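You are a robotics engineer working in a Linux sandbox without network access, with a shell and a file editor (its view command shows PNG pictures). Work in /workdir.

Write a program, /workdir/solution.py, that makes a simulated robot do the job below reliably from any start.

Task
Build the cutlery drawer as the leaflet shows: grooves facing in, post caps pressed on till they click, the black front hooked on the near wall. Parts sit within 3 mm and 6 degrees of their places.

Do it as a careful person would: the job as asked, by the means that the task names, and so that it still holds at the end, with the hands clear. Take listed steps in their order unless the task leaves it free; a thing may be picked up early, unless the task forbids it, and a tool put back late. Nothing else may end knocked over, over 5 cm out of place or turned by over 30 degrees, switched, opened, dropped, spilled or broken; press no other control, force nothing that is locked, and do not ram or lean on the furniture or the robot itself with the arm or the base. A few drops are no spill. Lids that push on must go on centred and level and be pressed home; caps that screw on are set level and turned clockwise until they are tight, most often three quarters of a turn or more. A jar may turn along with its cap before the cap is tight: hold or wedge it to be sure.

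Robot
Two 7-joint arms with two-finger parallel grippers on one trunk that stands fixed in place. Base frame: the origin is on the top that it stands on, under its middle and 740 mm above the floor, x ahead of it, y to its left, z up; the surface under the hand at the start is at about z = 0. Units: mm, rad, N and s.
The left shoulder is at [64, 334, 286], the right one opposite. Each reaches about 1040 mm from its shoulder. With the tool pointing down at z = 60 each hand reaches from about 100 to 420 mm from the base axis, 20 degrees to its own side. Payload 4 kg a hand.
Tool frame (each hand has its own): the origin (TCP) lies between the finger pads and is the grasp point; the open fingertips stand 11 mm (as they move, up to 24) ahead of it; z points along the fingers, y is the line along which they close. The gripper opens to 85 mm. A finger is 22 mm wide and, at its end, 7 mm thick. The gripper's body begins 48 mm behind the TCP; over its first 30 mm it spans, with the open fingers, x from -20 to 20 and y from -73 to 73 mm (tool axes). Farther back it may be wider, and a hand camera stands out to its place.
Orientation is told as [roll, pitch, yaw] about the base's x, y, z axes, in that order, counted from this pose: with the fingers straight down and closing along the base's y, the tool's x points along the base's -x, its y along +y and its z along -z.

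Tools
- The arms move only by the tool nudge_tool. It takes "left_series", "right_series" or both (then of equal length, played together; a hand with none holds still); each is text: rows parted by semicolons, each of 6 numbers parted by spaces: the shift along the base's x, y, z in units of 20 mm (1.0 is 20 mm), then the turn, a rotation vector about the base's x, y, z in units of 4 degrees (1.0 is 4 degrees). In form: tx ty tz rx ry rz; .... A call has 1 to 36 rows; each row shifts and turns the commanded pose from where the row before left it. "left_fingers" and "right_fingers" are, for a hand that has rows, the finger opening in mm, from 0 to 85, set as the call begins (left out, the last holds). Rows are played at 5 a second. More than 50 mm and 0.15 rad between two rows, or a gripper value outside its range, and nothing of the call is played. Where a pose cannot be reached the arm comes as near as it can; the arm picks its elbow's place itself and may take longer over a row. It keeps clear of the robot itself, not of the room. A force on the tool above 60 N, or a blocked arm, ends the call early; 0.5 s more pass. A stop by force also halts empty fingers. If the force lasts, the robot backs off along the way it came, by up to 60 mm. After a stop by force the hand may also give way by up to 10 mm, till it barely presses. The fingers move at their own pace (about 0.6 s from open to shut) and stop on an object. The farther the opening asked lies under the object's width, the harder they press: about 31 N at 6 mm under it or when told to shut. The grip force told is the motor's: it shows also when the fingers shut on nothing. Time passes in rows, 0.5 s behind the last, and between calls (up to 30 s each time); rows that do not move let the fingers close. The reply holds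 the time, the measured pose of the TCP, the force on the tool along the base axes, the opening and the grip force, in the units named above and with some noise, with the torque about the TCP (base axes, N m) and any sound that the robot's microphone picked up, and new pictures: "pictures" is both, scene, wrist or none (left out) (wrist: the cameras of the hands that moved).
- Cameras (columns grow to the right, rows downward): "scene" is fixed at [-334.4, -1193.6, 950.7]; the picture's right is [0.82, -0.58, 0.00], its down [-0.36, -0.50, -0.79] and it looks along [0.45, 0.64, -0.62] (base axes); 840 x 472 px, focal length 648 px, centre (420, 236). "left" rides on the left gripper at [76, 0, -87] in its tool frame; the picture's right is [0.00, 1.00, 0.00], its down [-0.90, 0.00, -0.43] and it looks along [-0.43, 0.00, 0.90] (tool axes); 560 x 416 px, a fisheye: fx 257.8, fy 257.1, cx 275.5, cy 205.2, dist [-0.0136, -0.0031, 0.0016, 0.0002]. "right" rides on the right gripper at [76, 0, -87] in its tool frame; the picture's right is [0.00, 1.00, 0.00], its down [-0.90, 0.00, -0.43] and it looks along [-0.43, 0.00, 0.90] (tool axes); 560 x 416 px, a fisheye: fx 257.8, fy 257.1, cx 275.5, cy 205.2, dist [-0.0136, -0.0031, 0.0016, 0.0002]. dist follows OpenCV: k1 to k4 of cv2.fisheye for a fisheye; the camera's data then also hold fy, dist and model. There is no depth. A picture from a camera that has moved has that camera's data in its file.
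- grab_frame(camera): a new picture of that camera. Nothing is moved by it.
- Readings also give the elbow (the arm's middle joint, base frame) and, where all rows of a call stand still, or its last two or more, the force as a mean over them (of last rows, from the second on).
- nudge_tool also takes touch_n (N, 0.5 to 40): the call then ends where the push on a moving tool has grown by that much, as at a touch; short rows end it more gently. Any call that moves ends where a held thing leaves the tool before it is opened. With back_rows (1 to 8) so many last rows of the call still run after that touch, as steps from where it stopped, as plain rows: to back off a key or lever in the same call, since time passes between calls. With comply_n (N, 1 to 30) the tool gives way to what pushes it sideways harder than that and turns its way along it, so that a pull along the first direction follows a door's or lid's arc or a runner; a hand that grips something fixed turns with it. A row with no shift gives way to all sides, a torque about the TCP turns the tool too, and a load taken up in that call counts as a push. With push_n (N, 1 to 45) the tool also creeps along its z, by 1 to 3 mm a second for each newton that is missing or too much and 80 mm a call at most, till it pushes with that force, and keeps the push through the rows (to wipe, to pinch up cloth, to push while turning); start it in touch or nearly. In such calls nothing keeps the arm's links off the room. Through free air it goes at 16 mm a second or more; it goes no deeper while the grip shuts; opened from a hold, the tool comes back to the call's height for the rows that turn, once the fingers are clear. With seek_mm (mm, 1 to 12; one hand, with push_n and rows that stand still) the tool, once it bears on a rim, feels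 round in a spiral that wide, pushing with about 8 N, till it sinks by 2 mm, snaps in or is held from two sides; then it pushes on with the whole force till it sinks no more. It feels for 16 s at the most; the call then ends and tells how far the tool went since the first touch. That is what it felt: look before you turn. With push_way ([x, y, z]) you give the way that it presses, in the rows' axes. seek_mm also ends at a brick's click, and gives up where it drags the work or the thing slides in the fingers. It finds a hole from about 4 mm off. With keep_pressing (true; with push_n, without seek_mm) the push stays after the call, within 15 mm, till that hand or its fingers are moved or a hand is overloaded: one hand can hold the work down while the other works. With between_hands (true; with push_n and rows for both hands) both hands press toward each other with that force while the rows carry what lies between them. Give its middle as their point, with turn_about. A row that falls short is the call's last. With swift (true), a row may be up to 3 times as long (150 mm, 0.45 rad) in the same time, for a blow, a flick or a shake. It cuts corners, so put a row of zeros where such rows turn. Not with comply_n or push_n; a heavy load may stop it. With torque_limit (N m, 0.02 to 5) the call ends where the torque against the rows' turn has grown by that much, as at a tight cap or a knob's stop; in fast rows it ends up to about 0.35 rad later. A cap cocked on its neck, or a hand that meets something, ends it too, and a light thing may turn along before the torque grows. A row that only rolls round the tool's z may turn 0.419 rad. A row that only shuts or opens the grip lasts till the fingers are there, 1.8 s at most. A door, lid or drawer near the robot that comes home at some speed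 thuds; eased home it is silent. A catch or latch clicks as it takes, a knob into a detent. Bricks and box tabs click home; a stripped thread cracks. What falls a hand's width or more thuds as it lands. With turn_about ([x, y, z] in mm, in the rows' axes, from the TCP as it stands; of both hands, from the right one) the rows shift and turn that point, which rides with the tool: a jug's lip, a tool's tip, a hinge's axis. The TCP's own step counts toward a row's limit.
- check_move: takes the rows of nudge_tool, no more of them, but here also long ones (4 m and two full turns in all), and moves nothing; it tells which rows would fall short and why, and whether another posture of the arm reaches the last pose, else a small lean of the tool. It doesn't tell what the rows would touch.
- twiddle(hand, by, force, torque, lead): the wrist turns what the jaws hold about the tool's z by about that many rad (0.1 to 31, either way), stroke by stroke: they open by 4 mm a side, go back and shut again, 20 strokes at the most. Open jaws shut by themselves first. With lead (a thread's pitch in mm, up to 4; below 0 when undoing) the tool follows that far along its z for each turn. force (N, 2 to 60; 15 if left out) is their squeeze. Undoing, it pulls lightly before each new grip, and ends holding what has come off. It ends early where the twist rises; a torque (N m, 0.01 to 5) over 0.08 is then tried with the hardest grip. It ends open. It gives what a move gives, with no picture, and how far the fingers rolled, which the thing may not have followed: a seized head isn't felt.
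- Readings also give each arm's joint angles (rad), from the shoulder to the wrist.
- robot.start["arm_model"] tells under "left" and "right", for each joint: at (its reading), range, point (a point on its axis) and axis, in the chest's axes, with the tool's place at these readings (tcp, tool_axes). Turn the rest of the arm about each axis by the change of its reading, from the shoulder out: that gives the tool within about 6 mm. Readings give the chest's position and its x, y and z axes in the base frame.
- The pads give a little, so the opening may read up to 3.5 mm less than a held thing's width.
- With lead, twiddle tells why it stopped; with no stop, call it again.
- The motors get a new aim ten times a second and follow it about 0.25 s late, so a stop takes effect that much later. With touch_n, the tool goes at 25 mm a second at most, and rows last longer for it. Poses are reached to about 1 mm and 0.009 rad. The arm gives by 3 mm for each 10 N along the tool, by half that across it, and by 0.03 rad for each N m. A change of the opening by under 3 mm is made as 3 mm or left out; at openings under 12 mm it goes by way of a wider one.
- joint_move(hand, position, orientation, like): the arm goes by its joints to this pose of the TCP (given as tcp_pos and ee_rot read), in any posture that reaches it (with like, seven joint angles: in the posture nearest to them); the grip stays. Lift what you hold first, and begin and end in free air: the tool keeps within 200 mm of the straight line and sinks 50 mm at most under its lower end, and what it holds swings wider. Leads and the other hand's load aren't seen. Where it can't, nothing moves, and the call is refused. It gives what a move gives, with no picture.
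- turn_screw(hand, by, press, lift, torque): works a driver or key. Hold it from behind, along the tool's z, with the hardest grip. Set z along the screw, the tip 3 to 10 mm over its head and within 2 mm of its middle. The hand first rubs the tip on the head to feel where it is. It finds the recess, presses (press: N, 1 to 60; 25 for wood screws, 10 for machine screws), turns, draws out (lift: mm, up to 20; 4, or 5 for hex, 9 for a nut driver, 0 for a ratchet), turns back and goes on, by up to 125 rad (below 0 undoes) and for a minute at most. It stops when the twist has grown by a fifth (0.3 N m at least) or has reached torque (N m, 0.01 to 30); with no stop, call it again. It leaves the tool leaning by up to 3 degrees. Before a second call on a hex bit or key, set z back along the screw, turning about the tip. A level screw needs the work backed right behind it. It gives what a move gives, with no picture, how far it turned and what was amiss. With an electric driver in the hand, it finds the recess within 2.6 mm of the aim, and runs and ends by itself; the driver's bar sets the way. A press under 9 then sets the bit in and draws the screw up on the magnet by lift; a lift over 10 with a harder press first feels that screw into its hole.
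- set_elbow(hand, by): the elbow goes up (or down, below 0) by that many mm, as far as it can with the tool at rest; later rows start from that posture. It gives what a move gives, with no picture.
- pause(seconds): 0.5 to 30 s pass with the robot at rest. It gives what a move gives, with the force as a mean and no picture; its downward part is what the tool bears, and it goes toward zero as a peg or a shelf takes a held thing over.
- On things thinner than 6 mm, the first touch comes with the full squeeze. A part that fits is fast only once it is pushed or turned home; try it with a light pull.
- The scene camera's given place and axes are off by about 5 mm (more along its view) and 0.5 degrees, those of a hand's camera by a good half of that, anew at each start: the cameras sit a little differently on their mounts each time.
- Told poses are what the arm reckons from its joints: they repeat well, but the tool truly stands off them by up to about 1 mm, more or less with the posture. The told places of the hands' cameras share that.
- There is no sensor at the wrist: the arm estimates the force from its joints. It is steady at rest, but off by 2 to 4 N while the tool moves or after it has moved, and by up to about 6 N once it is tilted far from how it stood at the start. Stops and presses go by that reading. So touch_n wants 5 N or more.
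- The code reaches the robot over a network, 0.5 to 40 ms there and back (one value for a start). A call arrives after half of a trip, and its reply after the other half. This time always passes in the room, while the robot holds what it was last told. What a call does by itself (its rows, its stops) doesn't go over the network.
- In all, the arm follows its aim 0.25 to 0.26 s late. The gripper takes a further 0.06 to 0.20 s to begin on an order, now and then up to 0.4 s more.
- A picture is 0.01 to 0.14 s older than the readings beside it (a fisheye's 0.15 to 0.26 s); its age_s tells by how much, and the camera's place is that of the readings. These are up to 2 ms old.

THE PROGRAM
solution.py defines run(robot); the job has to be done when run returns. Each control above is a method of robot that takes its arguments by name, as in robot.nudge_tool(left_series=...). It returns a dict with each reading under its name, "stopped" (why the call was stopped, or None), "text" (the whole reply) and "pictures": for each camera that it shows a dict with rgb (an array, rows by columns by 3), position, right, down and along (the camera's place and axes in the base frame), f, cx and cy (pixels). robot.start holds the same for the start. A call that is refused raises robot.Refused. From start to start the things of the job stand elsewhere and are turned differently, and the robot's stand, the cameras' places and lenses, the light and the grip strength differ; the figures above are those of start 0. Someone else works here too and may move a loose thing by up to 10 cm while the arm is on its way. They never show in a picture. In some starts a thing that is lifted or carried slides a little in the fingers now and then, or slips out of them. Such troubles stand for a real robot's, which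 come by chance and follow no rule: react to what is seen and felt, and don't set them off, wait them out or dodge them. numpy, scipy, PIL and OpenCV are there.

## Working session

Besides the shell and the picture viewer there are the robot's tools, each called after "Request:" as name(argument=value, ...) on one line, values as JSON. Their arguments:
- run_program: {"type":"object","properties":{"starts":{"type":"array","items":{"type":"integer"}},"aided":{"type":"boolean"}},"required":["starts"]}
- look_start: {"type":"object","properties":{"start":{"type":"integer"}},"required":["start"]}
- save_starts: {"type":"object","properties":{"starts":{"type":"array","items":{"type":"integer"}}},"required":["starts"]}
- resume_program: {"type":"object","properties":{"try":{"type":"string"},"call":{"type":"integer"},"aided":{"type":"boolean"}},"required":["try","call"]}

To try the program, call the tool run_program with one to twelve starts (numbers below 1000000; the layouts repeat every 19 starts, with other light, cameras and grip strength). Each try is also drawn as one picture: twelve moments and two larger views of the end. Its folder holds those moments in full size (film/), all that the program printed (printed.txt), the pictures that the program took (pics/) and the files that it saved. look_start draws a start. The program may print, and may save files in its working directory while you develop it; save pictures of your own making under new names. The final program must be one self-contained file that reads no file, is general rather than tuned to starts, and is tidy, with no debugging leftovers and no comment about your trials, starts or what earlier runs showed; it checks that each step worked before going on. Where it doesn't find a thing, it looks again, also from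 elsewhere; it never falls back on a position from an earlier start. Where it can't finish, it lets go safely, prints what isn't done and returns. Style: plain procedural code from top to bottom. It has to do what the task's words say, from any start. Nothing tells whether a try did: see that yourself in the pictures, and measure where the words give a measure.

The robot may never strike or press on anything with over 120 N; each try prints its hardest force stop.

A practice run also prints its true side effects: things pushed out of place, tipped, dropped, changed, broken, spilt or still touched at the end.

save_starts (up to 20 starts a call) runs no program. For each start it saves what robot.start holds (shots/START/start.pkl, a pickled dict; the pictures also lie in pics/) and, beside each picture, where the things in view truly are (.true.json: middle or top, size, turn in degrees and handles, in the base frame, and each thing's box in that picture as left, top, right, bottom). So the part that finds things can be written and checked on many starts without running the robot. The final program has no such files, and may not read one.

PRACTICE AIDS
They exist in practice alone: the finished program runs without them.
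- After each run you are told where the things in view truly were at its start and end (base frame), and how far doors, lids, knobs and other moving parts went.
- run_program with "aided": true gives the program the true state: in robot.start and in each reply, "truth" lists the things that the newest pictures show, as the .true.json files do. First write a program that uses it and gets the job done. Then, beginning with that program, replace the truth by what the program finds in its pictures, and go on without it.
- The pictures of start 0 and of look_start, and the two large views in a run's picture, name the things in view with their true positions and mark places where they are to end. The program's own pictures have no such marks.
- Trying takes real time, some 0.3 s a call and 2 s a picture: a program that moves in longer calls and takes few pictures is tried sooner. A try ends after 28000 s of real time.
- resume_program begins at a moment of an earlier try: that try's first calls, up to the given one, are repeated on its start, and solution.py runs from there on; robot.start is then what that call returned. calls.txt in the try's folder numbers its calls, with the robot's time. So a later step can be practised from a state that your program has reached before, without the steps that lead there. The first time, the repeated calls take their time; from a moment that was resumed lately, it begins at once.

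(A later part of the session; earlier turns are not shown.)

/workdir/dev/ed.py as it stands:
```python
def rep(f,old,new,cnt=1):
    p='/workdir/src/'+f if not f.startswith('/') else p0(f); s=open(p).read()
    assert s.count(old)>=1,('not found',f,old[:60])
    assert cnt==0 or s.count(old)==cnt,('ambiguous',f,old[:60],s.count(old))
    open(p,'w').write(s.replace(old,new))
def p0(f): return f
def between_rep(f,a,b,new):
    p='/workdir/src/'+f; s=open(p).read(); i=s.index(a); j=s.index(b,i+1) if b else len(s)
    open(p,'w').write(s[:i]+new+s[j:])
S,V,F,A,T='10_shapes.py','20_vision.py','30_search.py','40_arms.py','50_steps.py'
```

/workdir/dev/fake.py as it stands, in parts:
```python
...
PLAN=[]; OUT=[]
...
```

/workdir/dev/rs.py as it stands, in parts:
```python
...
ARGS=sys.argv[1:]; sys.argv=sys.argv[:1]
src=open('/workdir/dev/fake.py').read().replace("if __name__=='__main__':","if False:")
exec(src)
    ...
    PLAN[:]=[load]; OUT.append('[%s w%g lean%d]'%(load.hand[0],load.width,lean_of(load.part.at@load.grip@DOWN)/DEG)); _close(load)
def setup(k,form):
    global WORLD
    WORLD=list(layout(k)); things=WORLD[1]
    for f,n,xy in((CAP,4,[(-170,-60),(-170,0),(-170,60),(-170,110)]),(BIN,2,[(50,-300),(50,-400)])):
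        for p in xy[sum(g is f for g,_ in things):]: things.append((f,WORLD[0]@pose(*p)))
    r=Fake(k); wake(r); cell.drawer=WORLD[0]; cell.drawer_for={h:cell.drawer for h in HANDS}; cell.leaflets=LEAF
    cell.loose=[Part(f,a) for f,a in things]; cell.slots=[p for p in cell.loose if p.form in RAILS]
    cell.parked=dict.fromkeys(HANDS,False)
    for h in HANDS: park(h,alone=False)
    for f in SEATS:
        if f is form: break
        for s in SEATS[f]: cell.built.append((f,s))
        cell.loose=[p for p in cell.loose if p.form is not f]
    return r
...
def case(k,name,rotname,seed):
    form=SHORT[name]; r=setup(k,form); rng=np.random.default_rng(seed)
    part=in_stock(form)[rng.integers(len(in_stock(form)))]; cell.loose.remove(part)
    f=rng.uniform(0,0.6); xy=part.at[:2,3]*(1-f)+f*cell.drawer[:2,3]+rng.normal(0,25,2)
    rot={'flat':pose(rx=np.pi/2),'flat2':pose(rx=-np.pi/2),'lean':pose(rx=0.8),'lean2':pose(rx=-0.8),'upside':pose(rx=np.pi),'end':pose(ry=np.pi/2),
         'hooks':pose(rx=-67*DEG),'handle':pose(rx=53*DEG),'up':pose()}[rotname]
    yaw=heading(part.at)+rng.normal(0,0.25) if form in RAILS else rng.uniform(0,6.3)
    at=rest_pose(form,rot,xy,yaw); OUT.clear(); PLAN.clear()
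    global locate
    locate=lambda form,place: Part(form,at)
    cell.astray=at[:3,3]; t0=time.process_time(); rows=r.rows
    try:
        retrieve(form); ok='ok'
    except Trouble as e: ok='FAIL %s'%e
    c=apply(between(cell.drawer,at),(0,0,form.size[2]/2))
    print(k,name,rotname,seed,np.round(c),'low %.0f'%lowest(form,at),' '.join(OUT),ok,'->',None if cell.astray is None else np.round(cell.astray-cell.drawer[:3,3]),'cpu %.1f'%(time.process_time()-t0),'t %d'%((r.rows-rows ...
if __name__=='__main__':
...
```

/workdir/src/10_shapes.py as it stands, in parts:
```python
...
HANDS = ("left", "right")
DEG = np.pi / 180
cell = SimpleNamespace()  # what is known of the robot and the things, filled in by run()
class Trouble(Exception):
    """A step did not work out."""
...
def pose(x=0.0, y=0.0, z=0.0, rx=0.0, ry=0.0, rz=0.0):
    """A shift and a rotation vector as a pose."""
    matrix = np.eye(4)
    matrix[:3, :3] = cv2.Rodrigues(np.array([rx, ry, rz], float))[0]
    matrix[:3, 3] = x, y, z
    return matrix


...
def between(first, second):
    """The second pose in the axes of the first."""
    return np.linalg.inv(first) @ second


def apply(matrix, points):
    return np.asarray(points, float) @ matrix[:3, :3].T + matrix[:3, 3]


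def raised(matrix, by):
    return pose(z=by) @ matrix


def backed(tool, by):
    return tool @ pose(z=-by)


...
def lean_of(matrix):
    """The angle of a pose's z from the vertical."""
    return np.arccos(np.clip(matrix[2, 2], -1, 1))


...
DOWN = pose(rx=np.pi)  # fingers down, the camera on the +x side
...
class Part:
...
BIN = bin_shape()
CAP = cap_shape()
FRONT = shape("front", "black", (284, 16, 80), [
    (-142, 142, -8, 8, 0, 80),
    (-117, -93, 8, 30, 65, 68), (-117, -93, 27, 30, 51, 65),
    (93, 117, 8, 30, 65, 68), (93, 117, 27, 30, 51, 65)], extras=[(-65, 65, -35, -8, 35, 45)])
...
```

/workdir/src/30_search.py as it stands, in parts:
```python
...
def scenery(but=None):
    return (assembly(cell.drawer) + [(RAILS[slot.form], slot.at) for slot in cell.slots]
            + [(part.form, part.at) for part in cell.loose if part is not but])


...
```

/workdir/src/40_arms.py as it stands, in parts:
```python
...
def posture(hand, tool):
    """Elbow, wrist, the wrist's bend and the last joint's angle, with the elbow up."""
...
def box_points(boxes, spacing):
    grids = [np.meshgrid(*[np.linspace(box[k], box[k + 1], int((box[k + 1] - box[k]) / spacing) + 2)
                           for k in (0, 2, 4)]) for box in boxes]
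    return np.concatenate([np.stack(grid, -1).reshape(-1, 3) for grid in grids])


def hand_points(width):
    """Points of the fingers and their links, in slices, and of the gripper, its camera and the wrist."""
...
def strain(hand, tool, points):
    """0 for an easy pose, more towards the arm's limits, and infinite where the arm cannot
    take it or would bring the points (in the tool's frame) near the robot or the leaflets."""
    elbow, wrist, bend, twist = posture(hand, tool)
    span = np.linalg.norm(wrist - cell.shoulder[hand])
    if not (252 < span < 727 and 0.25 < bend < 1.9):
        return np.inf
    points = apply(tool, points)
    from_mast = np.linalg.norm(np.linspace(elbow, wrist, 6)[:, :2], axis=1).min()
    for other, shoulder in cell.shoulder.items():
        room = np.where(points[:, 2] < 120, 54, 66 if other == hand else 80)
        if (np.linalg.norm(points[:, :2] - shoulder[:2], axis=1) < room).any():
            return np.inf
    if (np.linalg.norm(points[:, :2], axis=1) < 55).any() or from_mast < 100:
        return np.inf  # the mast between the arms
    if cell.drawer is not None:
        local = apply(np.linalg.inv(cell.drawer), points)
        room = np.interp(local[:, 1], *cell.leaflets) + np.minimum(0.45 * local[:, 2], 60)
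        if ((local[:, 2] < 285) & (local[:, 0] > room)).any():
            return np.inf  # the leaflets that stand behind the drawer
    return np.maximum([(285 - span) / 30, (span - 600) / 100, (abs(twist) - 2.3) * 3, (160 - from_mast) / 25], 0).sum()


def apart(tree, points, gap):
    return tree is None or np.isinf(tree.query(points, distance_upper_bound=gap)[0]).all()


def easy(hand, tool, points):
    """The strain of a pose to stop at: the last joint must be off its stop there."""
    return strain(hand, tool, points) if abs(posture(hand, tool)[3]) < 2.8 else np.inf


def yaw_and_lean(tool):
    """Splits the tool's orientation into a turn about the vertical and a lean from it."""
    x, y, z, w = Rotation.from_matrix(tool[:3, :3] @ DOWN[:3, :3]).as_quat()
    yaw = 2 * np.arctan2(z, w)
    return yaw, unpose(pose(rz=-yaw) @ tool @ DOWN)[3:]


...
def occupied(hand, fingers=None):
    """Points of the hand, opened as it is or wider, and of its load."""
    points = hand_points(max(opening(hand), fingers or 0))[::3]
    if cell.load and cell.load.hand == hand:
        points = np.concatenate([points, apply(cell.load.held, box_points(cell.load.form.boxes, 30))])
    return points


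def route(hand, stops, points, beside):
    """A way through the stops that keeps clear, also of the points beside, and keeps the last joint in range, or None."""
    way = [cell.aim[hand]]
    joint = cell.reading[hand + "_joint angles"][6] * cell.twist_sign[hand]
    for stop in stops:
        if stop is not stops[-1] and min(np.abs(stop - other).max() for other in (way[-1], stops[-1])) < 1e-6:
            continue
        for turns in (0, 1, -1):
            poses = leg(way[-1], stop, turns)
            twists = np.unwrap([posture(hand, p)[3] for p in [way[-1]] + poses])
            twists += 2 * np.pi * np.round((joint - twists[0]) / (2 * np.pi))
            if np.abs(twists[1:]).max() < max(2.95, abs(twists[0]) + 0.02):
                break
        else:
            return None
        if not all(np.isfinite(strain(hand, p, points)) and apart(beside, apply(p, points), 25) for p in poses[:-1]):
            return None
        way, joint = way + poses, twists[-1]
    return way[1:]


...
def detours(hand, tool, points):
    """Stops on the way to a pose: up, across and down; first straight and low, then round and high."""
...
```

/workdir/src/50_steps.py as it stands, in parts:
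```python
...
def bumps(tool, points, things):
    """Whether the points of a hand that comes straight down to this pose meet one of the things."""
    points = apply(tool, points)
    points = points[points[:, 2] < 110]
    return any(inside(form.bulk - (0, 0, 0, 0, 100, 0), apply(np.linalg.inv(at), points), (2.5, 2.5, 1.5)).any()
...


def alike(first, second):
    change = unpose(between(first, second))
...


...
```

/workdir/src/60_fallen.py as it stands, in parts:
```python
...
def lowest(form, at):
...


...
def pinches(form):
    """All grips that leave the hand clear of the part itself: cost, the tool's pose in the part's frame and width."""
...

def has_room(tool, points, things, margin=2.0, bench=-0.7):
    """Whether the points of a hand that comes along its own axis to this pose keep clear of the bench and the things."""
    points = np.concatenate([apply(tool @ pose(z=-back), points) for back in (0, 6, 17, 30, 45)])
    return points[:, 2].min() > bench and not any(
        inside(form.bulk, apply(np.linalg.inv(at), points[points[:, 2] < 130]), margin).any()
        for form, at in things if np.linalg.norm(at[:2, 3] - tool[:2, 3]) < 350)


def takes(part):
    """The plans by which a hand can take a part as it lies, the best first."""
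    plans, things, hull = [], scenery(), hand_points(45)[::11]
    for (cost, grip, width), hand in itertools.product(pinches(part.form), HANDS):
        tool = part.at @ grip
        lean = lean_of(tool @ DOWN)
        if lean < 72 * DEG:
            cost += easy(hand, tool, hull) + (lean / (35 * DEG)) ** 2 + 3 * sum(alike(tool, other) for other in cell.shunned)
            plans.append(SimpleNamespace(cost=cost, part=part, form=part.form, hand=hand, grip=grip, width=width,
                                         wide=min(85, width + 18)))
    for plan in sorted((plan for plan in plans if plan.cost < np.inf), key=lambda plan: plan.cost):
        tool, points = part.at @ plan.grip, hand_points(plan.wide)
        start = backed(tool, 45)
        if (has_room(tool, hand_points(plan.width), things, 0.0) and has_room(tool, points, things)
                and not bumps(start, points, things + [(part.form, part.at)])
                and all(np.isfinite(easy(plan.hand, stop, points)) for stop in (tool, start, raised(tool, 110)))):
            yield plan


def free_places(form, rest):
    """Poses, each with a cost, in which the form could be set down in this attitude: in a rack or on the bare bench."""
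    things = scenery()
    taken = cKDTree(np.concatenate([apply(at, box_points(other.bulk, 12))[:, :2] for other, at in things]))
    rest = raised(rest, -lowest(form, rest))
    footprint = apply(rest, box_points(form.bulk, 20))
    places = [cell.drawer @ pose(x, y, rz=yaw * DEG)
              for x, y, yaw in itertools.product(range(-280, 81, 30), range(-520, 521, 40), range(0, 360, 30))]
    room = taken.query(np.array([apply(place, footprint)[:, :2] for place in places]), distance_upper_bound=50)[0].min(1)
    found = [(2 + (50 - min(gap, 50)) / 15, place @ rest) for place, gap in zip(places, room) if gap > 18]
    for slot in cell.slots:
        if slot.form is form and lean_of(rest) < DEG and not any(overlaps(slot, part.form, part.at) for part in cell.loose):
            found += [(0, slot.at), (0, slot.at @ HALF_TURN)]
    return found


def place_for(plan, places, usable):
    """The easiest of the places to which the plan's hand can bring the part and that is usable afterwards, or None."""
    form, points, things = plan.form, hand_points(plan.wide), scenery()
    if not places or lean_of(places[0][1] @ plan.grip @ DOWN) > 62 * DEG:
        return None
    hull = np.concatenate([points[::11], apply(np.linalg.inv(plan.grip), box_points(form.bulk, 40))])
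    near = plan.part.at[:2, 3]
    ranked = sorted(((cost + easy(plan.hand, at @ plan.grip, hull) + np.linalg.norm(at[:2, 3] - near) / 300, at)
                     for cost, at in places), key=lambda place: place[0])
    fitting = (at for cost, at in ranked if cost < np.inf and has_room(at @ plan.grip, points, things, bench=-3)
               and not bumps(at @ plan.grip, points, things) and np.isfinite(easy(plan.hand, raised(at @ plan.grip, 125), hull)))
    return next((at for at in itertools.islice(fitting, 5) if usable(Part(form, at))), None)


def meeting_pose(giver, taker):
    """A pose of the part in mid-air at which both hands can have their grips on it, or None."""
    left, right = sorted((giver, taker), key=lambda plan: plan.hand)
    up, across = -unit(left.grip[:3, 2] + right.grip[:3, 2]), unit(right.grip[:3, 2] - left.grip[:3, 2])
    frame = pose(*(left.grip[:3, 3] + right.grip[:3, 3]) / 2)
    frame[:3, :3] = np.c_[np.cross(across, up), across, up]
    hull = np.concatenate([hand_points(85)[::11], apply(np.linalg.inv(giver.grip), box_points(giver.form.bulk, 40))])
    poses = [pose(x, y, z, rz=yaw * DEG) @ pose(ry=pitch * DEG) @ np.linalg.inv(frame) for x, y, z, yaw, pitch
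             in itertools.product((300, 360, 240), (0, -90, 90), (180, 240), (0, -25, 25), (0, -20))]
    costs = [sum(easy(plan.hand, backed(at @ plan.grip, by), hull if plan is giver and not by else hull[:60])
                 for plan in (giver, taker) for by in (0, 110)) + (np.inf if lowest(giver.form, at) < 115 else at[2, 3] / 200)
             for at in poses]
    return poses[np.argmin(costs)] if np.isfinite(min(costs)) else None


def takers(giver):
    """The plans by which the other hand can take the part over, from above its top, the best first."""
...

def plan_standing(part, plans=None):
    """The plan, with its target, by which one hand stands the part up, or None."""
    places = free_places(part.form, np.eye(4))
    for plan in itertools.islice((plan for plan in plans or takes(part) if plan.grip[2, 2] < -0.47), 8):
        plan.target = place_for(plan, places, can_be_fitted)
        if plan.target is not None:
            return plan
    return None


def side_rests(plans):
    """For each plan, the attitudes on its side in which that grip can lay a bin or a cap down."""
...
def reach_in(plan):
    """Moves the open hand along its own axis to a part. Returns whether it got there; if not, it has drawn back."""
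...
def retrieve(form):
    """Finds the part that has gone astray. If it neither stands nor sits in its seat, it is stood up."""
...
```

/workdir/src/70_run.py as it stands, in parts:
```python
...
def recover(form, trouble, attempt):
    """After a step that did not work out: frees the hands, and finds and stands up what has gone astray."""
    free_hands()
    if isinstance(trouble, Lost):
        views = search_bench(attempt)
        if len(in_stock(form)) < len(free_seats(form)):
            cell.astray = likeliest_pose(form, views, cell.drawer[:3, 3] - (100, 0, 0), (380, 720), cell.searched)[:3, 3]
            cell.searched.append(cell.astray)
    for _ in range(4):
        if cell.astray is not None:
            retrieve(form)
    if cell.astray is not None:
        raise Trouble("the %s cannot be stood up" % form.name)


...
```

```bash
cd /workdir && python - <<'EOF'
exec(open('dev/ed.py').read())
R='60_fallen.py'
between_rep(R,"def side_rests(plans)","def reach_in(plan)",'''def rests(plans, upside_down=False):
    """For each plan, the attitudes in which that grip can lay a bin or a cap on its side, or on its top."""
    for plan, sign in itertools.product(plans, (1, -1)):
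        across, along = plan.grip[:3, 1], plan.grip[:3, 2]
        side = np.cross((0, 0, 1), across) if abs(across[2]) < 0.1 else np.eye(3)[np.abs(along).argmax()]
        up, rest = sign * (np.eye(3)[2] if upside_down else side), np.eye(4)
        rest[:3, :3] = np.cross(across, up), across, up
        if plan.form in (BIN, CAP) and up[2] < 0.5 and abs(up @ across) < 0.1 and -up @ along > np.cos(50 * DEG):
            yield plan, rest


def plan_rescue(part):
    """Plans for one hand, or for one and then the other, that stand the part up or else lay it better for that."""
    form, plans = part.form, list(itertools.islice(takes(part), 400))
    direct = plan_standing(part, plans) if plans else None
    if direct:
        return [direct]
    for giver in plans[:25] * (form is not CAP):
        for taker in itertools.islice(takers(giver), 4):
            giver.target = meeting_pose(giver, taker)
            if giver.target is not None and plan_standing(part, [taker]):
                return [giver, taker]
    for upside_down, usable in ((False, plan_standing), (True, lambda laid: any(rests(takes(laid))))):
        for plan, rest in itertools.islice(rests(plans, upside_down), 8):
            plan.target = place_for(plan, free_places(form, rest), usable)
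            if plan.target is not None:
                return [plan]
    raise Trouble("no hand can stand the fallen %s up" % form.name)


''')
between_rep(R,"    if form is CAP:\n        return [(pose(z=height / 2, rz=turn","    if form is FRONT:  # or by its handle",'''    planes = [(pose(z=height / 2), length / 2, height / 2, thickness),
              (pose(z=height / 2, rx=np.pi / 2), length / 2, thickness / 2, height)]
    if form is CAP:
        planes[:1] = [(pose(z=height / 2, rz=turn * DEG), 4, height / 2, thickness) for turn in range(0, 180, 15)]
''')
EOF
sed -i 's/^    try:\n        retrieve(form)/XX/' dev/rs.py
python - <<'EOF'
s=open('/workdir/dev/rs.py').read()
s=s.replace("""        retrieve(form); ok='ok'
""","""        for _ in range(4):
            if cell.astray is None: break
            retrieve(form)
            if TARGET: at=TARGET.pop(); OUT.append('z%.1f'%at[2,2])
        ok='ok' if cell.astray is None else 'FAIL not done'
""").replace("def setup(","""TARGET=[]
_sd=set_down
def set_down(load,at): _sd(load,at); TARGET[:]=[at]; PLAN.clear()
def setup(""").replace("c=apply(between(cell.drawer,at),(0,0,form.size[2]/2))\n","c=apply(between(cell.drawer,at0),(0,0,form.size[2]/2))\n").replace("OUT.clear(); PLAN.clear()\n    global","OUT.clear(); PLAN.clear(); at0=at; TARGET.clear()\n    global").replace("lowest(form,at),' '","lowest(form,at0),' '").replace("None if cell.astray is None else np.round(cell.astray-cell.drawer[:3,3])","np.round(at[:3,3]-cell.drawer[:3,3])")
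open('/workdir/dev/rs.py','w').write(s)
EOF
(OMP_NUM_THREADS=1 timeout 550 python dev/rs.py pc:flat:18 b:upside:3 > /tmp/a.txt 2>&1 &
OMP_NUM_THREADS=1 timeout 550 python dev/rs.py pc:upside:18 > /tmp/b.txt 2>&1; wait); cat /tmp/a.txt /tmp/b.txt
```

```text
0 pc flat 0 [-139. -116.   12.] low 0  FAIL no hand can stand the fallen post cap up -> [-132. -113.   12.] cpu 1.7 t 0
1 pc flat 1 [-79. -12.  84.] low 72 [l w24 lean30] z1.0 ok -> [  80. -280.    0.] cpu 5.6 t 21
5 pc flat 2 [-181.  -96.   12.] low 0 [r w15 lean15] z0.0 [r w24 lean33] FAIL the right hand finds no clear way -> [-190. -120.   12.] cpu 9.5 t 32
4 pc flat 3 [-192.  -48.   12.] low 0 [l w24 lean30] z1.0 ok -> [  80. -280.    0.] cpu 3.9 t 23
2 pc flat 4 [-110.   27.   23.] low 11  FAIL no hand can stand the fallen post cap up -> [-105.   21.   23.] cpu 1.3 t 0
6 pc flat 5 [-73.  47.  78.] low 66 [l w24 lean33] z1.0 ok -> [  80. -360.    0.] cpu 4.8 t 23
0 pc flat 6 [-201.   10.   12.] low 0 [l w15 lean30] z0.0 [r w24 lean33] z1.0 ok -> [-40. 520.   0.] cpu 10.1 t 63
1 pc flat 7 [-84. -22.  84.] low 72 [l w24 lean30] z1.0 ok -> [  80. -280.    0.] cpu 4.4 t 21
5 pc flat 8 [-94. -15.  84.] low 72 [l w24 lean30] z1.0 ok -> [  20. -520.    0.] cpu 3.5 t 24
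4 pc flat 9 [-210.   59.   12.] low 0 [r w15 lean0] z0.0 [l w24 lean33] z1.0 ok -> [  80. -360.    0.] cpu 11.6 t 58
2 pc flat 10 [-154.  -62.   12.] low 0 [l w15 lean15] z0.0 [l w24 lean30] z1.0 ok -> [ 80. 440.   0.] cpu 9.8 t 45
6 pc flat 11 [-85.  66.  84.] low 72 [l w15 lean0] z0.0 [l w24 lean30] z1.0 ok -> [ 80. 440.   0.] cpu 8.0 t 48
0 pc flat 12 [-73.  53.  79.] low 67 [l w24 lean30] FAIL the left hand finds no clear way -> [-79.  49.  79.] cpu 4.1 t 12
1 pc flat 13 [-57.   2.  80.] low 68 [l w24 lean30] z1.0 ok -> [  80. -280.    0.] cpu 5.4 t 23
5 pc flat 14 [-154.  -20.   27.] low 15 [r w15 lean0] z0.0 [l w24 lean30] z1.0 ok -> [  20. -520.    0.] cpu 7.8 t 55
4 pc flat 15 [-156.  -43.   12.] low 0 [r w24 lean33] FAIL the right hand finds no clear way -> [-153.  -50.   12.] cpu 2.4 t 13
2 pc flat 16 [-136.   37.   12.] low 0  FAIL no hand can stand the fallen post cap up -> [-131.   32.   12.] cpu 0.8 t 0
6 pc flat 17 [-130.   32.   12.] low 0 [r w24 lean0] z0.0 [l w24 lean30] z1.0 ok -> [  80. -280.    0.] cpu 9.5 t 57
0 b upside 0 [  -4. -395.   42.] low 14 [r w79 lean45] z0.0 FAIL the right hand finds no clear way -> [  50. -520.   28.] cpu 6.8 t 22
1 b upside 1 [ -42. -235.   42.] low 14 [r w55 lean44] z0.0 [r w55 lean30] z1.0 ok -> [  80. -240.    0.] cpu 8.5 t 50
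5 b upside 2 [  51. -352.   28.] low 0 [l w55 lean45] z0.0 FAIL the left hand finds no clear way -> [  50. -440.   40.] cpu 5.3 t 25
0 pc upside 0 [-139. -116.    8.] low -0 [r w24 lean45] z-1.0 [r w24 lean45] z0.0 [r w24 lean33] z1.0 ok -> [ -10. -520.    0.] cpu 15.3 t 63
1 pc upside 1 [-79. -12.  80.] low 72 [l w24 lean45] z0.0 FAIL the left hand finds no clear way -> [  50. -320.   12.] cpu 13.8 t 23
5 pc upside 2 [-181.  -96.    8.] low 0 [l w24 lean45] z0.0 FAIL the left hand finds no clear way -> [  50. -400.   12.] cpu 10.0 t 24
4 pc upside 3 [-192.  -48.    8.] low -0 [l w24 lean45] z0.0 FAIL the left hand finds no clear way -> [  50. -320.   12.] cpu 14.0 t 24
2 pc upside 4 [-110.   27.   20.] low 12  FAIL no hand can stand the fallen post cap up -> [-110.   27.   28.] cpu 1.7 t 0
6 pc upside 5 [-73.  47.  76.] low 68 [l w24 lean45] z0.0 FAIL the left hand finds no clear way -> [  50. -320.   12.] cpu 14.1 t 24
0 pc upside 6 [-201.   10.    8.] low 0 [r w24 lean45] z0.0 FAIL the right hand finds no clear way -> [ 50. 480.  12.] cpu 6.3 t 27
1 pc upside 7 [-84. -22.  80.] low 72 [l w24 lean44] z0.0 FAIL the left hand finds no clear way -> [  50. -320.   12.] cpu 13.4 t 24
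5 pc upside 8 [-94. -15.  80.] low 72 [l w24 lean45] z0.0 FAIL the left hand finds no clear way -> [  50. -400.   12.] cpu 10.3 t 24
4 pc upside 9 [-210.   59.    8.] low -0 [l w24 lean44] z0.0 FAIL the left hand finds no clear way -> [  50. -320.   12.] cpu 12.7 t 23
2 pc upside 10 [-154.  -62.    8.] low 0 [l w24 lean0] z-1.0 [l w24 lean44] z0.0 [r w24 lean44] z1.0 ok -> [-40. 480.   0.] cpu 20.0 t 107
6 pc upside 11 [-85.  66.  80.] low 72 [l w24 lean45] z0.0 FAIL the left hand finds no clear way -> [  50. -320.   12.] cpu 13.4 t 23
0 pc upside 12 [-73.  53.  76.] low 68 [r w24 lean45] z0.0 FAIL the right hand finds no clear way -> [ 50. 480.  12.] cpu 7.2 t 22
1 pc upside 13 [-57.   2.  76.] low 68 [l w24 lean45] z0.0 FAIL the left hand finds no clear way -> [  50. -320.   12.] cpu 13.3 t 22
5 pc upside 14 [-154.  -20.   23.] low 15 [r w24 lean44] z0.0 [l w24 lean33] z1.0 ok -> [-220. -440.    0.] cpu 5.8 t 87
4 pc upside 15 [-156.  -43.    8.] low -0 [l w24 lean45] z0.0 FAIL the left hand finds no clear way -> [  50. -320.   12.] cpu 12.5 t 24
2 pc upside 16 [-136.   37.    8.] low -0 [l w24 lean0] z-1.0 [r w24 lean44] z0.0 FAIL the right hand finds no clear way -> [ 50. 480.  12.] cpu 16.1 t 60
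6 pc upside 17 [-130.   32.    8.] low -0 [r w24 lean0] z-1.0 [l w24 lean45] z0.0 FAIL the left hand finds no clear way -> [  50. -320.   12.] cpu 18.6 t 57
```

```bash
cd /workdir && cat > /tmp/t1.py <<'EOF'
import sys; sys.argv=['x']
exec(open('/workdir/dev/rs.py').read().replace("if __name__=='__main__':","if False:"))
_tr=travel
def desc(h,t):
    e,w,b,tw=posture(h,t); return '%s along %s span %d bend %.2f tw %.2f yaw %.2f'%(np.round(t[:3,3]),np.round(t[:3,2],2),np.linalg.norm(w-cell.shoulder[h]),b,tw,yaw_and_lean(t)[0])
def travel(hand,tool,fingers=None,alone=True):
    try: _tr(hand,tool,fingers,alone)
    except Trouble:
        pts=occupied(hand,fingers)
        print(hand,'joint',cell.reading[hand+'_joint angles'][6]*cell.twist_sign[hand])
        st=next(detours(hand,tool,pts))
        for t in [cell.aim[hand]]+st: print('  ',desc(hand,t),strain(hand,t,pts))
        raise
for a in ((1,'pc','upside',1),(0,'pc','flat',12),(4,'pc','flat',15),(0,'b','upside',0),(0,'pc','upside',6),(5,'pc','flat',2)): case(*a)
EOF
OMP_NUM_THREADS=1 python /tmp/t1.py 2>&1 | cut -c1-170
```

```text
left joint -2.2596151085118263
   [ 460. -116.   53.] along [-0.35 -0.61 -0.71] span 570 bend 1.05 tw -2.26 yaw 4.19 inf
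   [ 460. -116.  131.] along [-0.35 -0.61 -0.71] span 573 bend 1.14 tw -2.13 yaw 4.19 inf
   [240. 600. 330.] along [ 0. -0. -1.] span 479 bend 1.35 tw 0.02 yaw 1.00 0.0
   [240. 600. 330.] along [ 0. -0. -1.] span 479 bend 1.35 tw 0.02 yaw 1.00 0.0
right joint -0.017206476220220646
   [ 240. -600.  330.] along [-0. -0. -1.] span 479 bend 1.35 tw -0.02 yaw -1.00 0.0
   [ 240. -600.  330.] along [-0. -0. -1.] span 479 bend 1.35 tw -0.02 yaw -1.00 0.0
   [ 419. -186.  122.] along [ 0.25  0.43 -0.87] span 300 bend 0.45 tw -0.90 yaw 4.19 0.0
   [ 419. -186.   71.] along [ 0.25  0.43 -0.87] span 286 bend 0.45 tw -0.41 yaw 4.19 0.0
1 pc upside 1 [-79. -12.  80.] low 72 [l w24 lean45] z0.0 FAIL the left hand finds no clear way -> [  50. -320.   12.] cpu 13.7 t 23
left joint 1.3585739545360191
   [ 277. -220.  209.] along [-0.4  -0.3  -0.87] span 602 bend 1.23 tw 1.36 yaw 0.63 0.026692398713767034
   [ 277. -220.  209.] along [-0.4  -0.3  -0.87] span 602 bend 1.23 tw 1.36 yaw 0.63 0.026692398713767034
   [ 100. -542.  144.] along [-0.43 -0.75 -0.5 ] span 663 bend 0.68 tw -1.74 yaw 4.19 0.6386463577467998
   [ 100. -542.  144.] along [-0.43 -0.75 -0.5 ] span 663 bend 0.68 tw -1.74 yaw 4.19 0.6386463577467998
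0 pc flat 12 [-73.  53.  79.] low 67 [l w24 lean30] FAIL the left hand finds no clear way -> [-79.  49.  79.] cpu 3.9 t 12
right joint 0.7777126365297661
   [233. 140. 141.] along [ 0.02 -0.55 -0.84] span 670 bend 1.80 tw 0.78 yaw 2.10 0.9798693636593998
   [233. 140. 141.] along [ 0.02 -0.55 -0.84] span 670 bend 1.80 tw 0.78 yaw 2.10 0.9798693636593998
   [115. 590. 144.] along [-0.22  0.84 -0.5 ] span 673 bend 0.40 tw 1.52 yaw 1.83 1.389607587392096
   [115. 590. 144.] along [-0.22  0.84 -0.5 ] span 673 bend 0.40 tw 1.52 yaw 1.83 1.389607587392096
4 pc flat 15 [-156.  -43.   12.] low 0 [r w24 lean33] FAIL the right hand finds no clear way -> [-153.  -50.   12.] cpu 2.5 t 13
right joint -2.3262819806590396
   [ 402. -779.   75.] along [-0.35 -0.61 -0.71] span 520 bend 0.97 tw -2.33 yaw 4.19 inf
   [ 402. -779.  123.] along [-0.35 -0.61 -0.71] span 523 bend 1.02 tw -2.23 yaw 4.19 inf
   [ 359. -853.  123.] along [ 0.25  0.43 -0.87] span 701 bend 1.72 tw -0.84 yaw 4.19 1.0147264672322398
   [ 359. -853.   86.] along [ 0.25  0.43 -0.87] span 696 bend 1.65 tw -0.81 yaw 4.19 0.9689386216756872
0 b upside 0 [  -4. -395.   42.] low 14 [r w79 lean45] z0.0 FAIL the right hand finds no clear way -> [  50. -520.   28.] cpu 6.8 t 22
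right joint 2.2547175749869903
   [411. 164.  56.] along [-0.35  0.61 -0.71] span 551 bend 0.96 tw 2.25 yaw 2.09 inf
   [411. 164. 131.] along [-0.35  0.61 -0.71] span 555 bend 1.04 tw 2.11 yaw 2.09 inf
   [ 240. -600.  330.] along [-0. -0. -1.] span 479 bend 1.35 tw -0.02 yaw -1.00 0.0
   [ 240. -600.  330.] along [-0. -0. -1.] span 479 bend 1.35 tw -0.02 yaw -1.00 0.0
left joint 0.017203057457476523
   [240. 600. 330.] along [ 0. -0. -1.] span 479 bend 1.35 tw 0.02 yaw 1.00 0.0
   [240. 600. 330.] along [ 0. -0. -1.] span 479 bend 1.35 tw 0.02 yaw 1.00 0.0
   [382. 244. 133.] along [ 0.06 -0.55 -0.84] span 333 bend 0.79 tw 1.18 yaw 2.16 0.0
   [382. 244.  69.] along [ 0.06 -0.55 -0.84] span 318 bend 0.66 tw 0.90 yaw 2.16 0.0
0 pc upside 6 [-201.   10.    8.] low 0 [r w24 lean45] z0.0 FAIL the right hand finds no clear way -> [ 50. 480.  12.] cpu 6.2 t 27
right joint 0.3495771409289321
   [155. 119. 141.] along [-0.22 -0.5  -0.84] span 636 bend 1.71 tw 0.35 yaw 1.64 0.7692999956556821
   [155. 119. 141.] along [-0.22 -0.5  -0.84] span 636 bend 1.71 tw 0.35 yaw 1.64 0.7692999956556821
   [ 40. 175. 144.] along [ 0.84  0.22 -0.5 ] span 516 bend 1.33 tw -2.51 yaw 0.26 1.9005261701271476
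   [ 40. 175. 144.] along [ 0.84  0.22 -0.5 ] span 516 bend 1.33 tw -2.51 yaw 0.26 1.9005261701271476
5 pc flat 2 [-181.  -96.   12.] low 0 [r w15 lean15] z0.0 [r w24 lean33] FAIL the right hand finds no clear way -> [-190. -120.   12.] cpu 9.0 t 32
```

```bash
cd /workdir && python - <<'EOF'
exec(open('dev/ed.py').read())
R='60_fallen.py'
between_rep(R,"def takes(part)","def free_places(",'''def slant(tool):
    """The cost of holding the tool at a slant, and infinite where that is too flat."""
    lean = lean_of(tool @ DOWN)
    return (lean / (35 * DEG)) ** 2 if lean < 64 * DEG else np.inf


def accessible(plan, at):
    """Whether the hand has the reach and the room to come to a part in this pose, and to lift it."""
    tool, points, things = at @ plan.grip, hand_points(plan.wide), scenery()
    start = backed(tool, 45)
    return (has_room(tool, points, things) and not bumps(start, points, things + [(plan.form, at)])
            and all(np.isfinite(easy(plan.hand, stop, points)) for stop in (tool, start, raised(tool, 125), raised(start, 80))))


def takes(part, to_stand=False):
    """The plans by which a hand can take a part as it lies, the best first."""
    plans, hull = [], hand_points(45)[::11]
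    for (cost, grip, width), hand in itertools.product(pinches(part.form), HANDS):
        tool = part.at @ grip
        cost += slant(tool) + (slant(grip) if to_stand else 0)
        if cost < np.inf:
            cost += easy(hand, tool, hull) + 3 * sum(alike(tool, other) for other in cell.shunned)
            plans.append(SimpleNamespace(cost=cost, part=part, form=part.form, hand=hand, grip=grip, width=width,
                                         wide=min(85, width + 18)))
    for plan in sorted((plan for plan in plans if plan.cost < np.inf), key=lambda plan: plan.cost):
        if has_room(part.at @ plan.grip, hand_points(plan.width), scenery(), 0.0, -0.7) and accessible(plan, part.at):
            yield plan


''')
rep(R,"def has_room(tool, points, things, margin=2.0, bench=-0.7):","def has_room(tool, points, things, margin=2.0, bench=-3.0):")
between_rep(R,"def place_for(plan","def meeting_pose(",'''def place_for(plan, places, usable):
    """The easiest of the places to which the plan's hand can bring the part and that is usable afterwards, or None."""
    hull = np.concatenate([hand_points(plan.wide)[::11], apply(np.linalg.inv(plan.grip), box_points(plan.form.bulk, 40))])
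    ranked = sorted(((cost + easy(plan.hand, at @ plan.grip, hull) + np.linalg.norm((at - plan.part.at)[:2, 3]) / 300, at)
                     for cost, at in places), key=lambda place: place[0])
    fitting = (at for cost, at in ranked if cost < np.inf and accessible(plan, at))
    return next((at for at in itertools.islice(fitting, 5) if usable(Part(plan.form, at))), None)


''')
between_rep(R,"def plan_standing(part","def rests(",'''def plan_standing(part, plans=None):
    """The plan, with its target, by which one hand stands the part up, or None."""
    for plan in itertools.islice(plans or takes(part, to_stand=True), 6):
        plan.target = place_for(plan, free_places(part.form, np.eye(4)), can_be_fitted)
        if plan.target is not None:
            return plan
    return None


''')
rep(R,'''    form, plans = part.form, list(itertools.islice(takes(part), 400))
    direct = plan_standing(part, plans) if plans else None
    if direct:
        return [direct]
''','''    direct = plan_standing(part)
    if direct:
        return [direct]
    form, plans = part.form, list(itertools.islice(takes(part), 400))
''')
rep(A,'''    if not (252 < span < 727 and 0.25 < bend < 1.9):
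        return np.inf
''','''    beyond = -np.sign(cell.shoulder[hand][1]) * tool[1, 3]  # how far it is on the other arm's side
    if not (252 < span < 727 and 0.25 < bend < 1.9 and beyond < 470):
        return np.inf
''')
rep(A,'''    return np.maximum([(285 - span) / 30, (span - 600) / 100, (abs(twist) - 2.3) * 3, (160 - from_mast) / 25], 0).sum()
''','''    costs = (285 - span) / 30, (span - 600) / 100, (abs(twist) - 2.3) * 3, (160 - from_mast) / 25, (beyond - 300) / 100
    return np.maximum(costs, 0).sum()
''')
rep(A,'''        if not all(np.isfinite(strain(hand, p, points)) and apart(beside, apply(p, points), 25) for p in poses[:-1]):
            return None
''','''        if stop is not stops[0] and not all(np.isfinite(strain(hand, p, points)) and apart(beside, apply(p, points), 25)
                                            for p in poses[:-1]):
            return None
''')
EOF
(OMP_NUM_THREADS=1 timeout 570 python dev/rs.py pc:flat:18 b:upside:3 > /tmp/a.txt 2>&1 &
OMP_NUM_THREADS=1 timeout 570 python dev/rs.py pc:upside:18 > /tmp/b.txt 2>&1; wait); cat /tmp/a.txt /tmp/b.txt
```

```text
0 pc flat 0 [-139. -116.   12.] low 0  FAIL no hand can stand the fallen post cap up -> [-132. -113.   12.] cpu 1.4 t 0
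1 pc flat 1 [-79. -12.  84.] low 72 [l w24 lean45] z1.0 ok -> [  80. -280.    0.] cpu 2.1 t 21
5 pc flat 2 [-181.  -96.   12.] low 0 [r w15 lean15] z0.0 [r w24 lean33] FAIL the right hand finds no clear way -> [-190. -120.   12.] cpu 4.9 t 32
4 pc flat 3 [-192.  -48.   12.] low 0 [l w24 lean30] z1.0 ok -> [  80. -280.    0.] cpu 2.3 t 23
2 pc flat 4 [-110.   27.   23.] low 11  FAIL no hand can stand the fallen post cap up -> [-105.   21.   23.] cpu 1.1 t 0
6 pc flat 5 [-73.  47.  78.] low 66 [r w24 lean46] z1.0 ok -> [-280.   40.    0.] cpu 0.9 t 27
0 pc flat 6 [-201.   10.   12.] low 0 [r w15 lean30] z0.0 [r w24 lean46] z1.0 ok -> [  80. -520.    0.] cpu 5.4 t 50
1 pc flat 7 [-84. -22.  84.] low 72 [l w24 lean45] z1.0 ok -> [  80. -280.    0.] cpu 1.7 t 21
5 pc flat 8 [-94. -15.  84.] low 72 [l w24 lean30] z1.0 ok -> [-130. -480.    0.] cpu 1.5 t 24
4 pc flat 9 [-210.   59.   12.] low 0 [r w15 lean0] z0.0 [l w24 lean33] z1.0 ok -> [  80. -360.    0.] cpu 4.2 t 58
2 pc flat 10 [-154.  -62.   12.] low 0 [l w15 lean15] z0.0 [l w24 lean45] z1.0 ok -> [-10. 200.   0.] cpu 4.3 t 49
6 pc flat 11 [-85.  66.  84.] low 72 [l w24 lean45] z1.0 ok -> [  80. -280.    0.] cpu 2.4 t 22
0 pc flat 12 [-73.  53.  79.] low 67 [l w24 lean45] z1.0 ok -> [-280.   80.    0.] cpu 2.3 t 29
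1 pc flat 13 [-57.   2.  80.] low 68 [l w24 lean45] z1.0 ok -> [  80. -280.    0.] cpu 1.8 t 23
5 pc flat 14 [-154.  -20.   27.] low 15 [r w15 lean0] z0.0 [l w24 lean46] z1.0 ok -> [  50. -240.    0.] cpu 5.7 t 58
4 pc flat 15 [-156.  -43.   12.] low 0 [r w15 lean0] z0.0 [l w24 lean33] z1.0 ok -> [  80. -360.    0.] cpu 4.9 t 59
2 pc flat 16 [-136.   37.   12.] low 0  FAIL no hand can stand the fallen post cap up -> [-131.   32.   12.] cpu 0.6 t 0
6 pc flat 17 [-130.   32.   12.] low 0 [r w24 lean0] z0.0 [l w24 lean30] z1.0 ok -> [  80. -280.    0.] cpu 5.6 t 57
0 b upside 0 [  -4. -395.   42.] low 14 [r w79 lean60] z0.0 [r w79 lean30] z1.0 ok -> [  80. -480.    0.] cpu 5.1 t 45
1 b upside 1 [ -42. -235.   42.] low 14 [r w55 lean44] z0.0 [r w55 lean30] z1.0 ok -> [  80. -240.    0.] cpu 4.6 t 50
5 b upside 2 [  51. -352.   28.] low 0 [l w55 lean45] z0.0 [r w55 lean45] z1.0 ok -> [  80. -480.    0.] cpu 2.9 t 58
0 pc upside 0 [-139. -116.    8.] low -0 [r w24 lean45] z-1.0 [r w24 lean45] z0.0 [r w24 lean33] z1.0 ok -> [ -10. -520.    0.] cpu 11.0 t 63
1 pc upside 1 [-79. -12.  80.] low 72 [l w24 lean0] z-1.0 [l w24 lean0] z-1.0 [l w24 lean0] z-1.0 [l w24 lean0] z-1.0 FAIL not done -> [-190. -120.   15.] cpu 44.3 t 94
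5 pc upside 2 [-181.  -96.    8.] low 0 [l w24 lean15] z-1.0 [l w24 lean14] z-1.0 [r w24 lean14] z-1.0 [r w24 lean14] z-1.0 FAIL not done -> [-190.  -80.   15.] cpu 26.1 t 87
4 pc upside 3 [-192.  -48.    8.] low -0 [r w24 lean0] z-1.0 [r w24 lean0] z-1.0 [r w24 lean0] z-1.0 [r w24 lean0] z-1.0 FAIL not done -> [-190.  -40.   15.] cpu 33.7 t 83
2 pc upside 4 [-110.   27.   20.] low 12  FAIL no hand can stand the fallen post cap up -> [-110.   27.   28.] cpu 1.4 t 0
6 pc upside 5 [-73.  47.  76.] low 68 [r w24 lean45] z0.0 [l w24 lean46] z1.0 ok -> [  80. -280.    0.] cpu 10.8 t 85
0 pc upside 6 [-201.   10.    8.] low 0 [r w24 lean45] z0.0 [l w24 lean46] z1.0 ok -> [ 80. 440.   0.] cpu 4.1 t 56
1 pc upside 7 [-84. -22.  80.] low 72 [r w24 lean44] z0.0 [l w24 lean46] z1.0 ok -> [  80. -280.    0.] cpu 7.7 t 87
5 pc upside 8 [-94. -15.  80.] low 72 [l w24 lean45] z0.0 [r w24 lean46] z1.0 ok -> [  80. -360.    0.] cpu 6.9 t 53
4 pc upside 9 [-210.   59.    8.] low -0 [r w24 lean44] z0.0 [l w24 lean46] z1.0 ok -> [  50. -320.    0.] cpu 6.7 t 88
2 pc upside 10 [-154.  -62.    8.] low 0 [l w24 lean0] z-1.0 [l w24 lean44] z0.0 [r w24 lean46] z1.0 ok -> [-70. 520.   0.] cpu 15.5 t 106
6 pc upside 11 [-85.  66.  80.] low 72 [r w24 lean45] z0.0 [l w24 lean46] z1.0 ok -> [  80. -280.    0.] cpu 7.8 t 87
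0 pc upside 12 [-73.  53.  76.] low 68 [r w24 lean45] z0.0 [l w24 lean46] z1.0 ok -> [ 80. 480.   0.] cpu 5.7 t 51
1 pc upside 13 [-57.   2.  76.] low 68 [r w24 lean45] z0.0 [l w24 lean46] z1.0 ok -> [  50. -320.    0.] cpu 8.3 t 85
5 pc upside 14 [-154.  -20.   23.] low 15 [r w24 lean44] z0.0 [l w24 lean44] z1.0 ok -> [-160. -480.    0.] cpu 5.2 t 87
4 pc upside 15 [-156.  -43.    8.] low -0 [r w24 lean0] z-1.0 [r w24 lean0] z-1.0 [r w24 lean0] z-1.0 [r w24 lean0] z-1.0 FAIL not done -> [-160.  -40.   15.] cpu 31.8 t 93
2 pc upside 16 [-136.   37.    8.] low -0 [l w24 lean0] z-1.0 [r w24 lean44] z0.0 [l w24 lean46] z1.0 ok -> [ 80. 440.   0.] cpu 15.4 t 89
6 pc upside 17 [-130.   32.    8.] low -0 [r w24 lean0] z-1.0 [r w24 lean0] z-1.0 [r w24 lean0] z-1.0 [r w24 lean0] z-1.0 FAIL not done -> [-160.  -40.   15.] cpu 30.0 t 93
```

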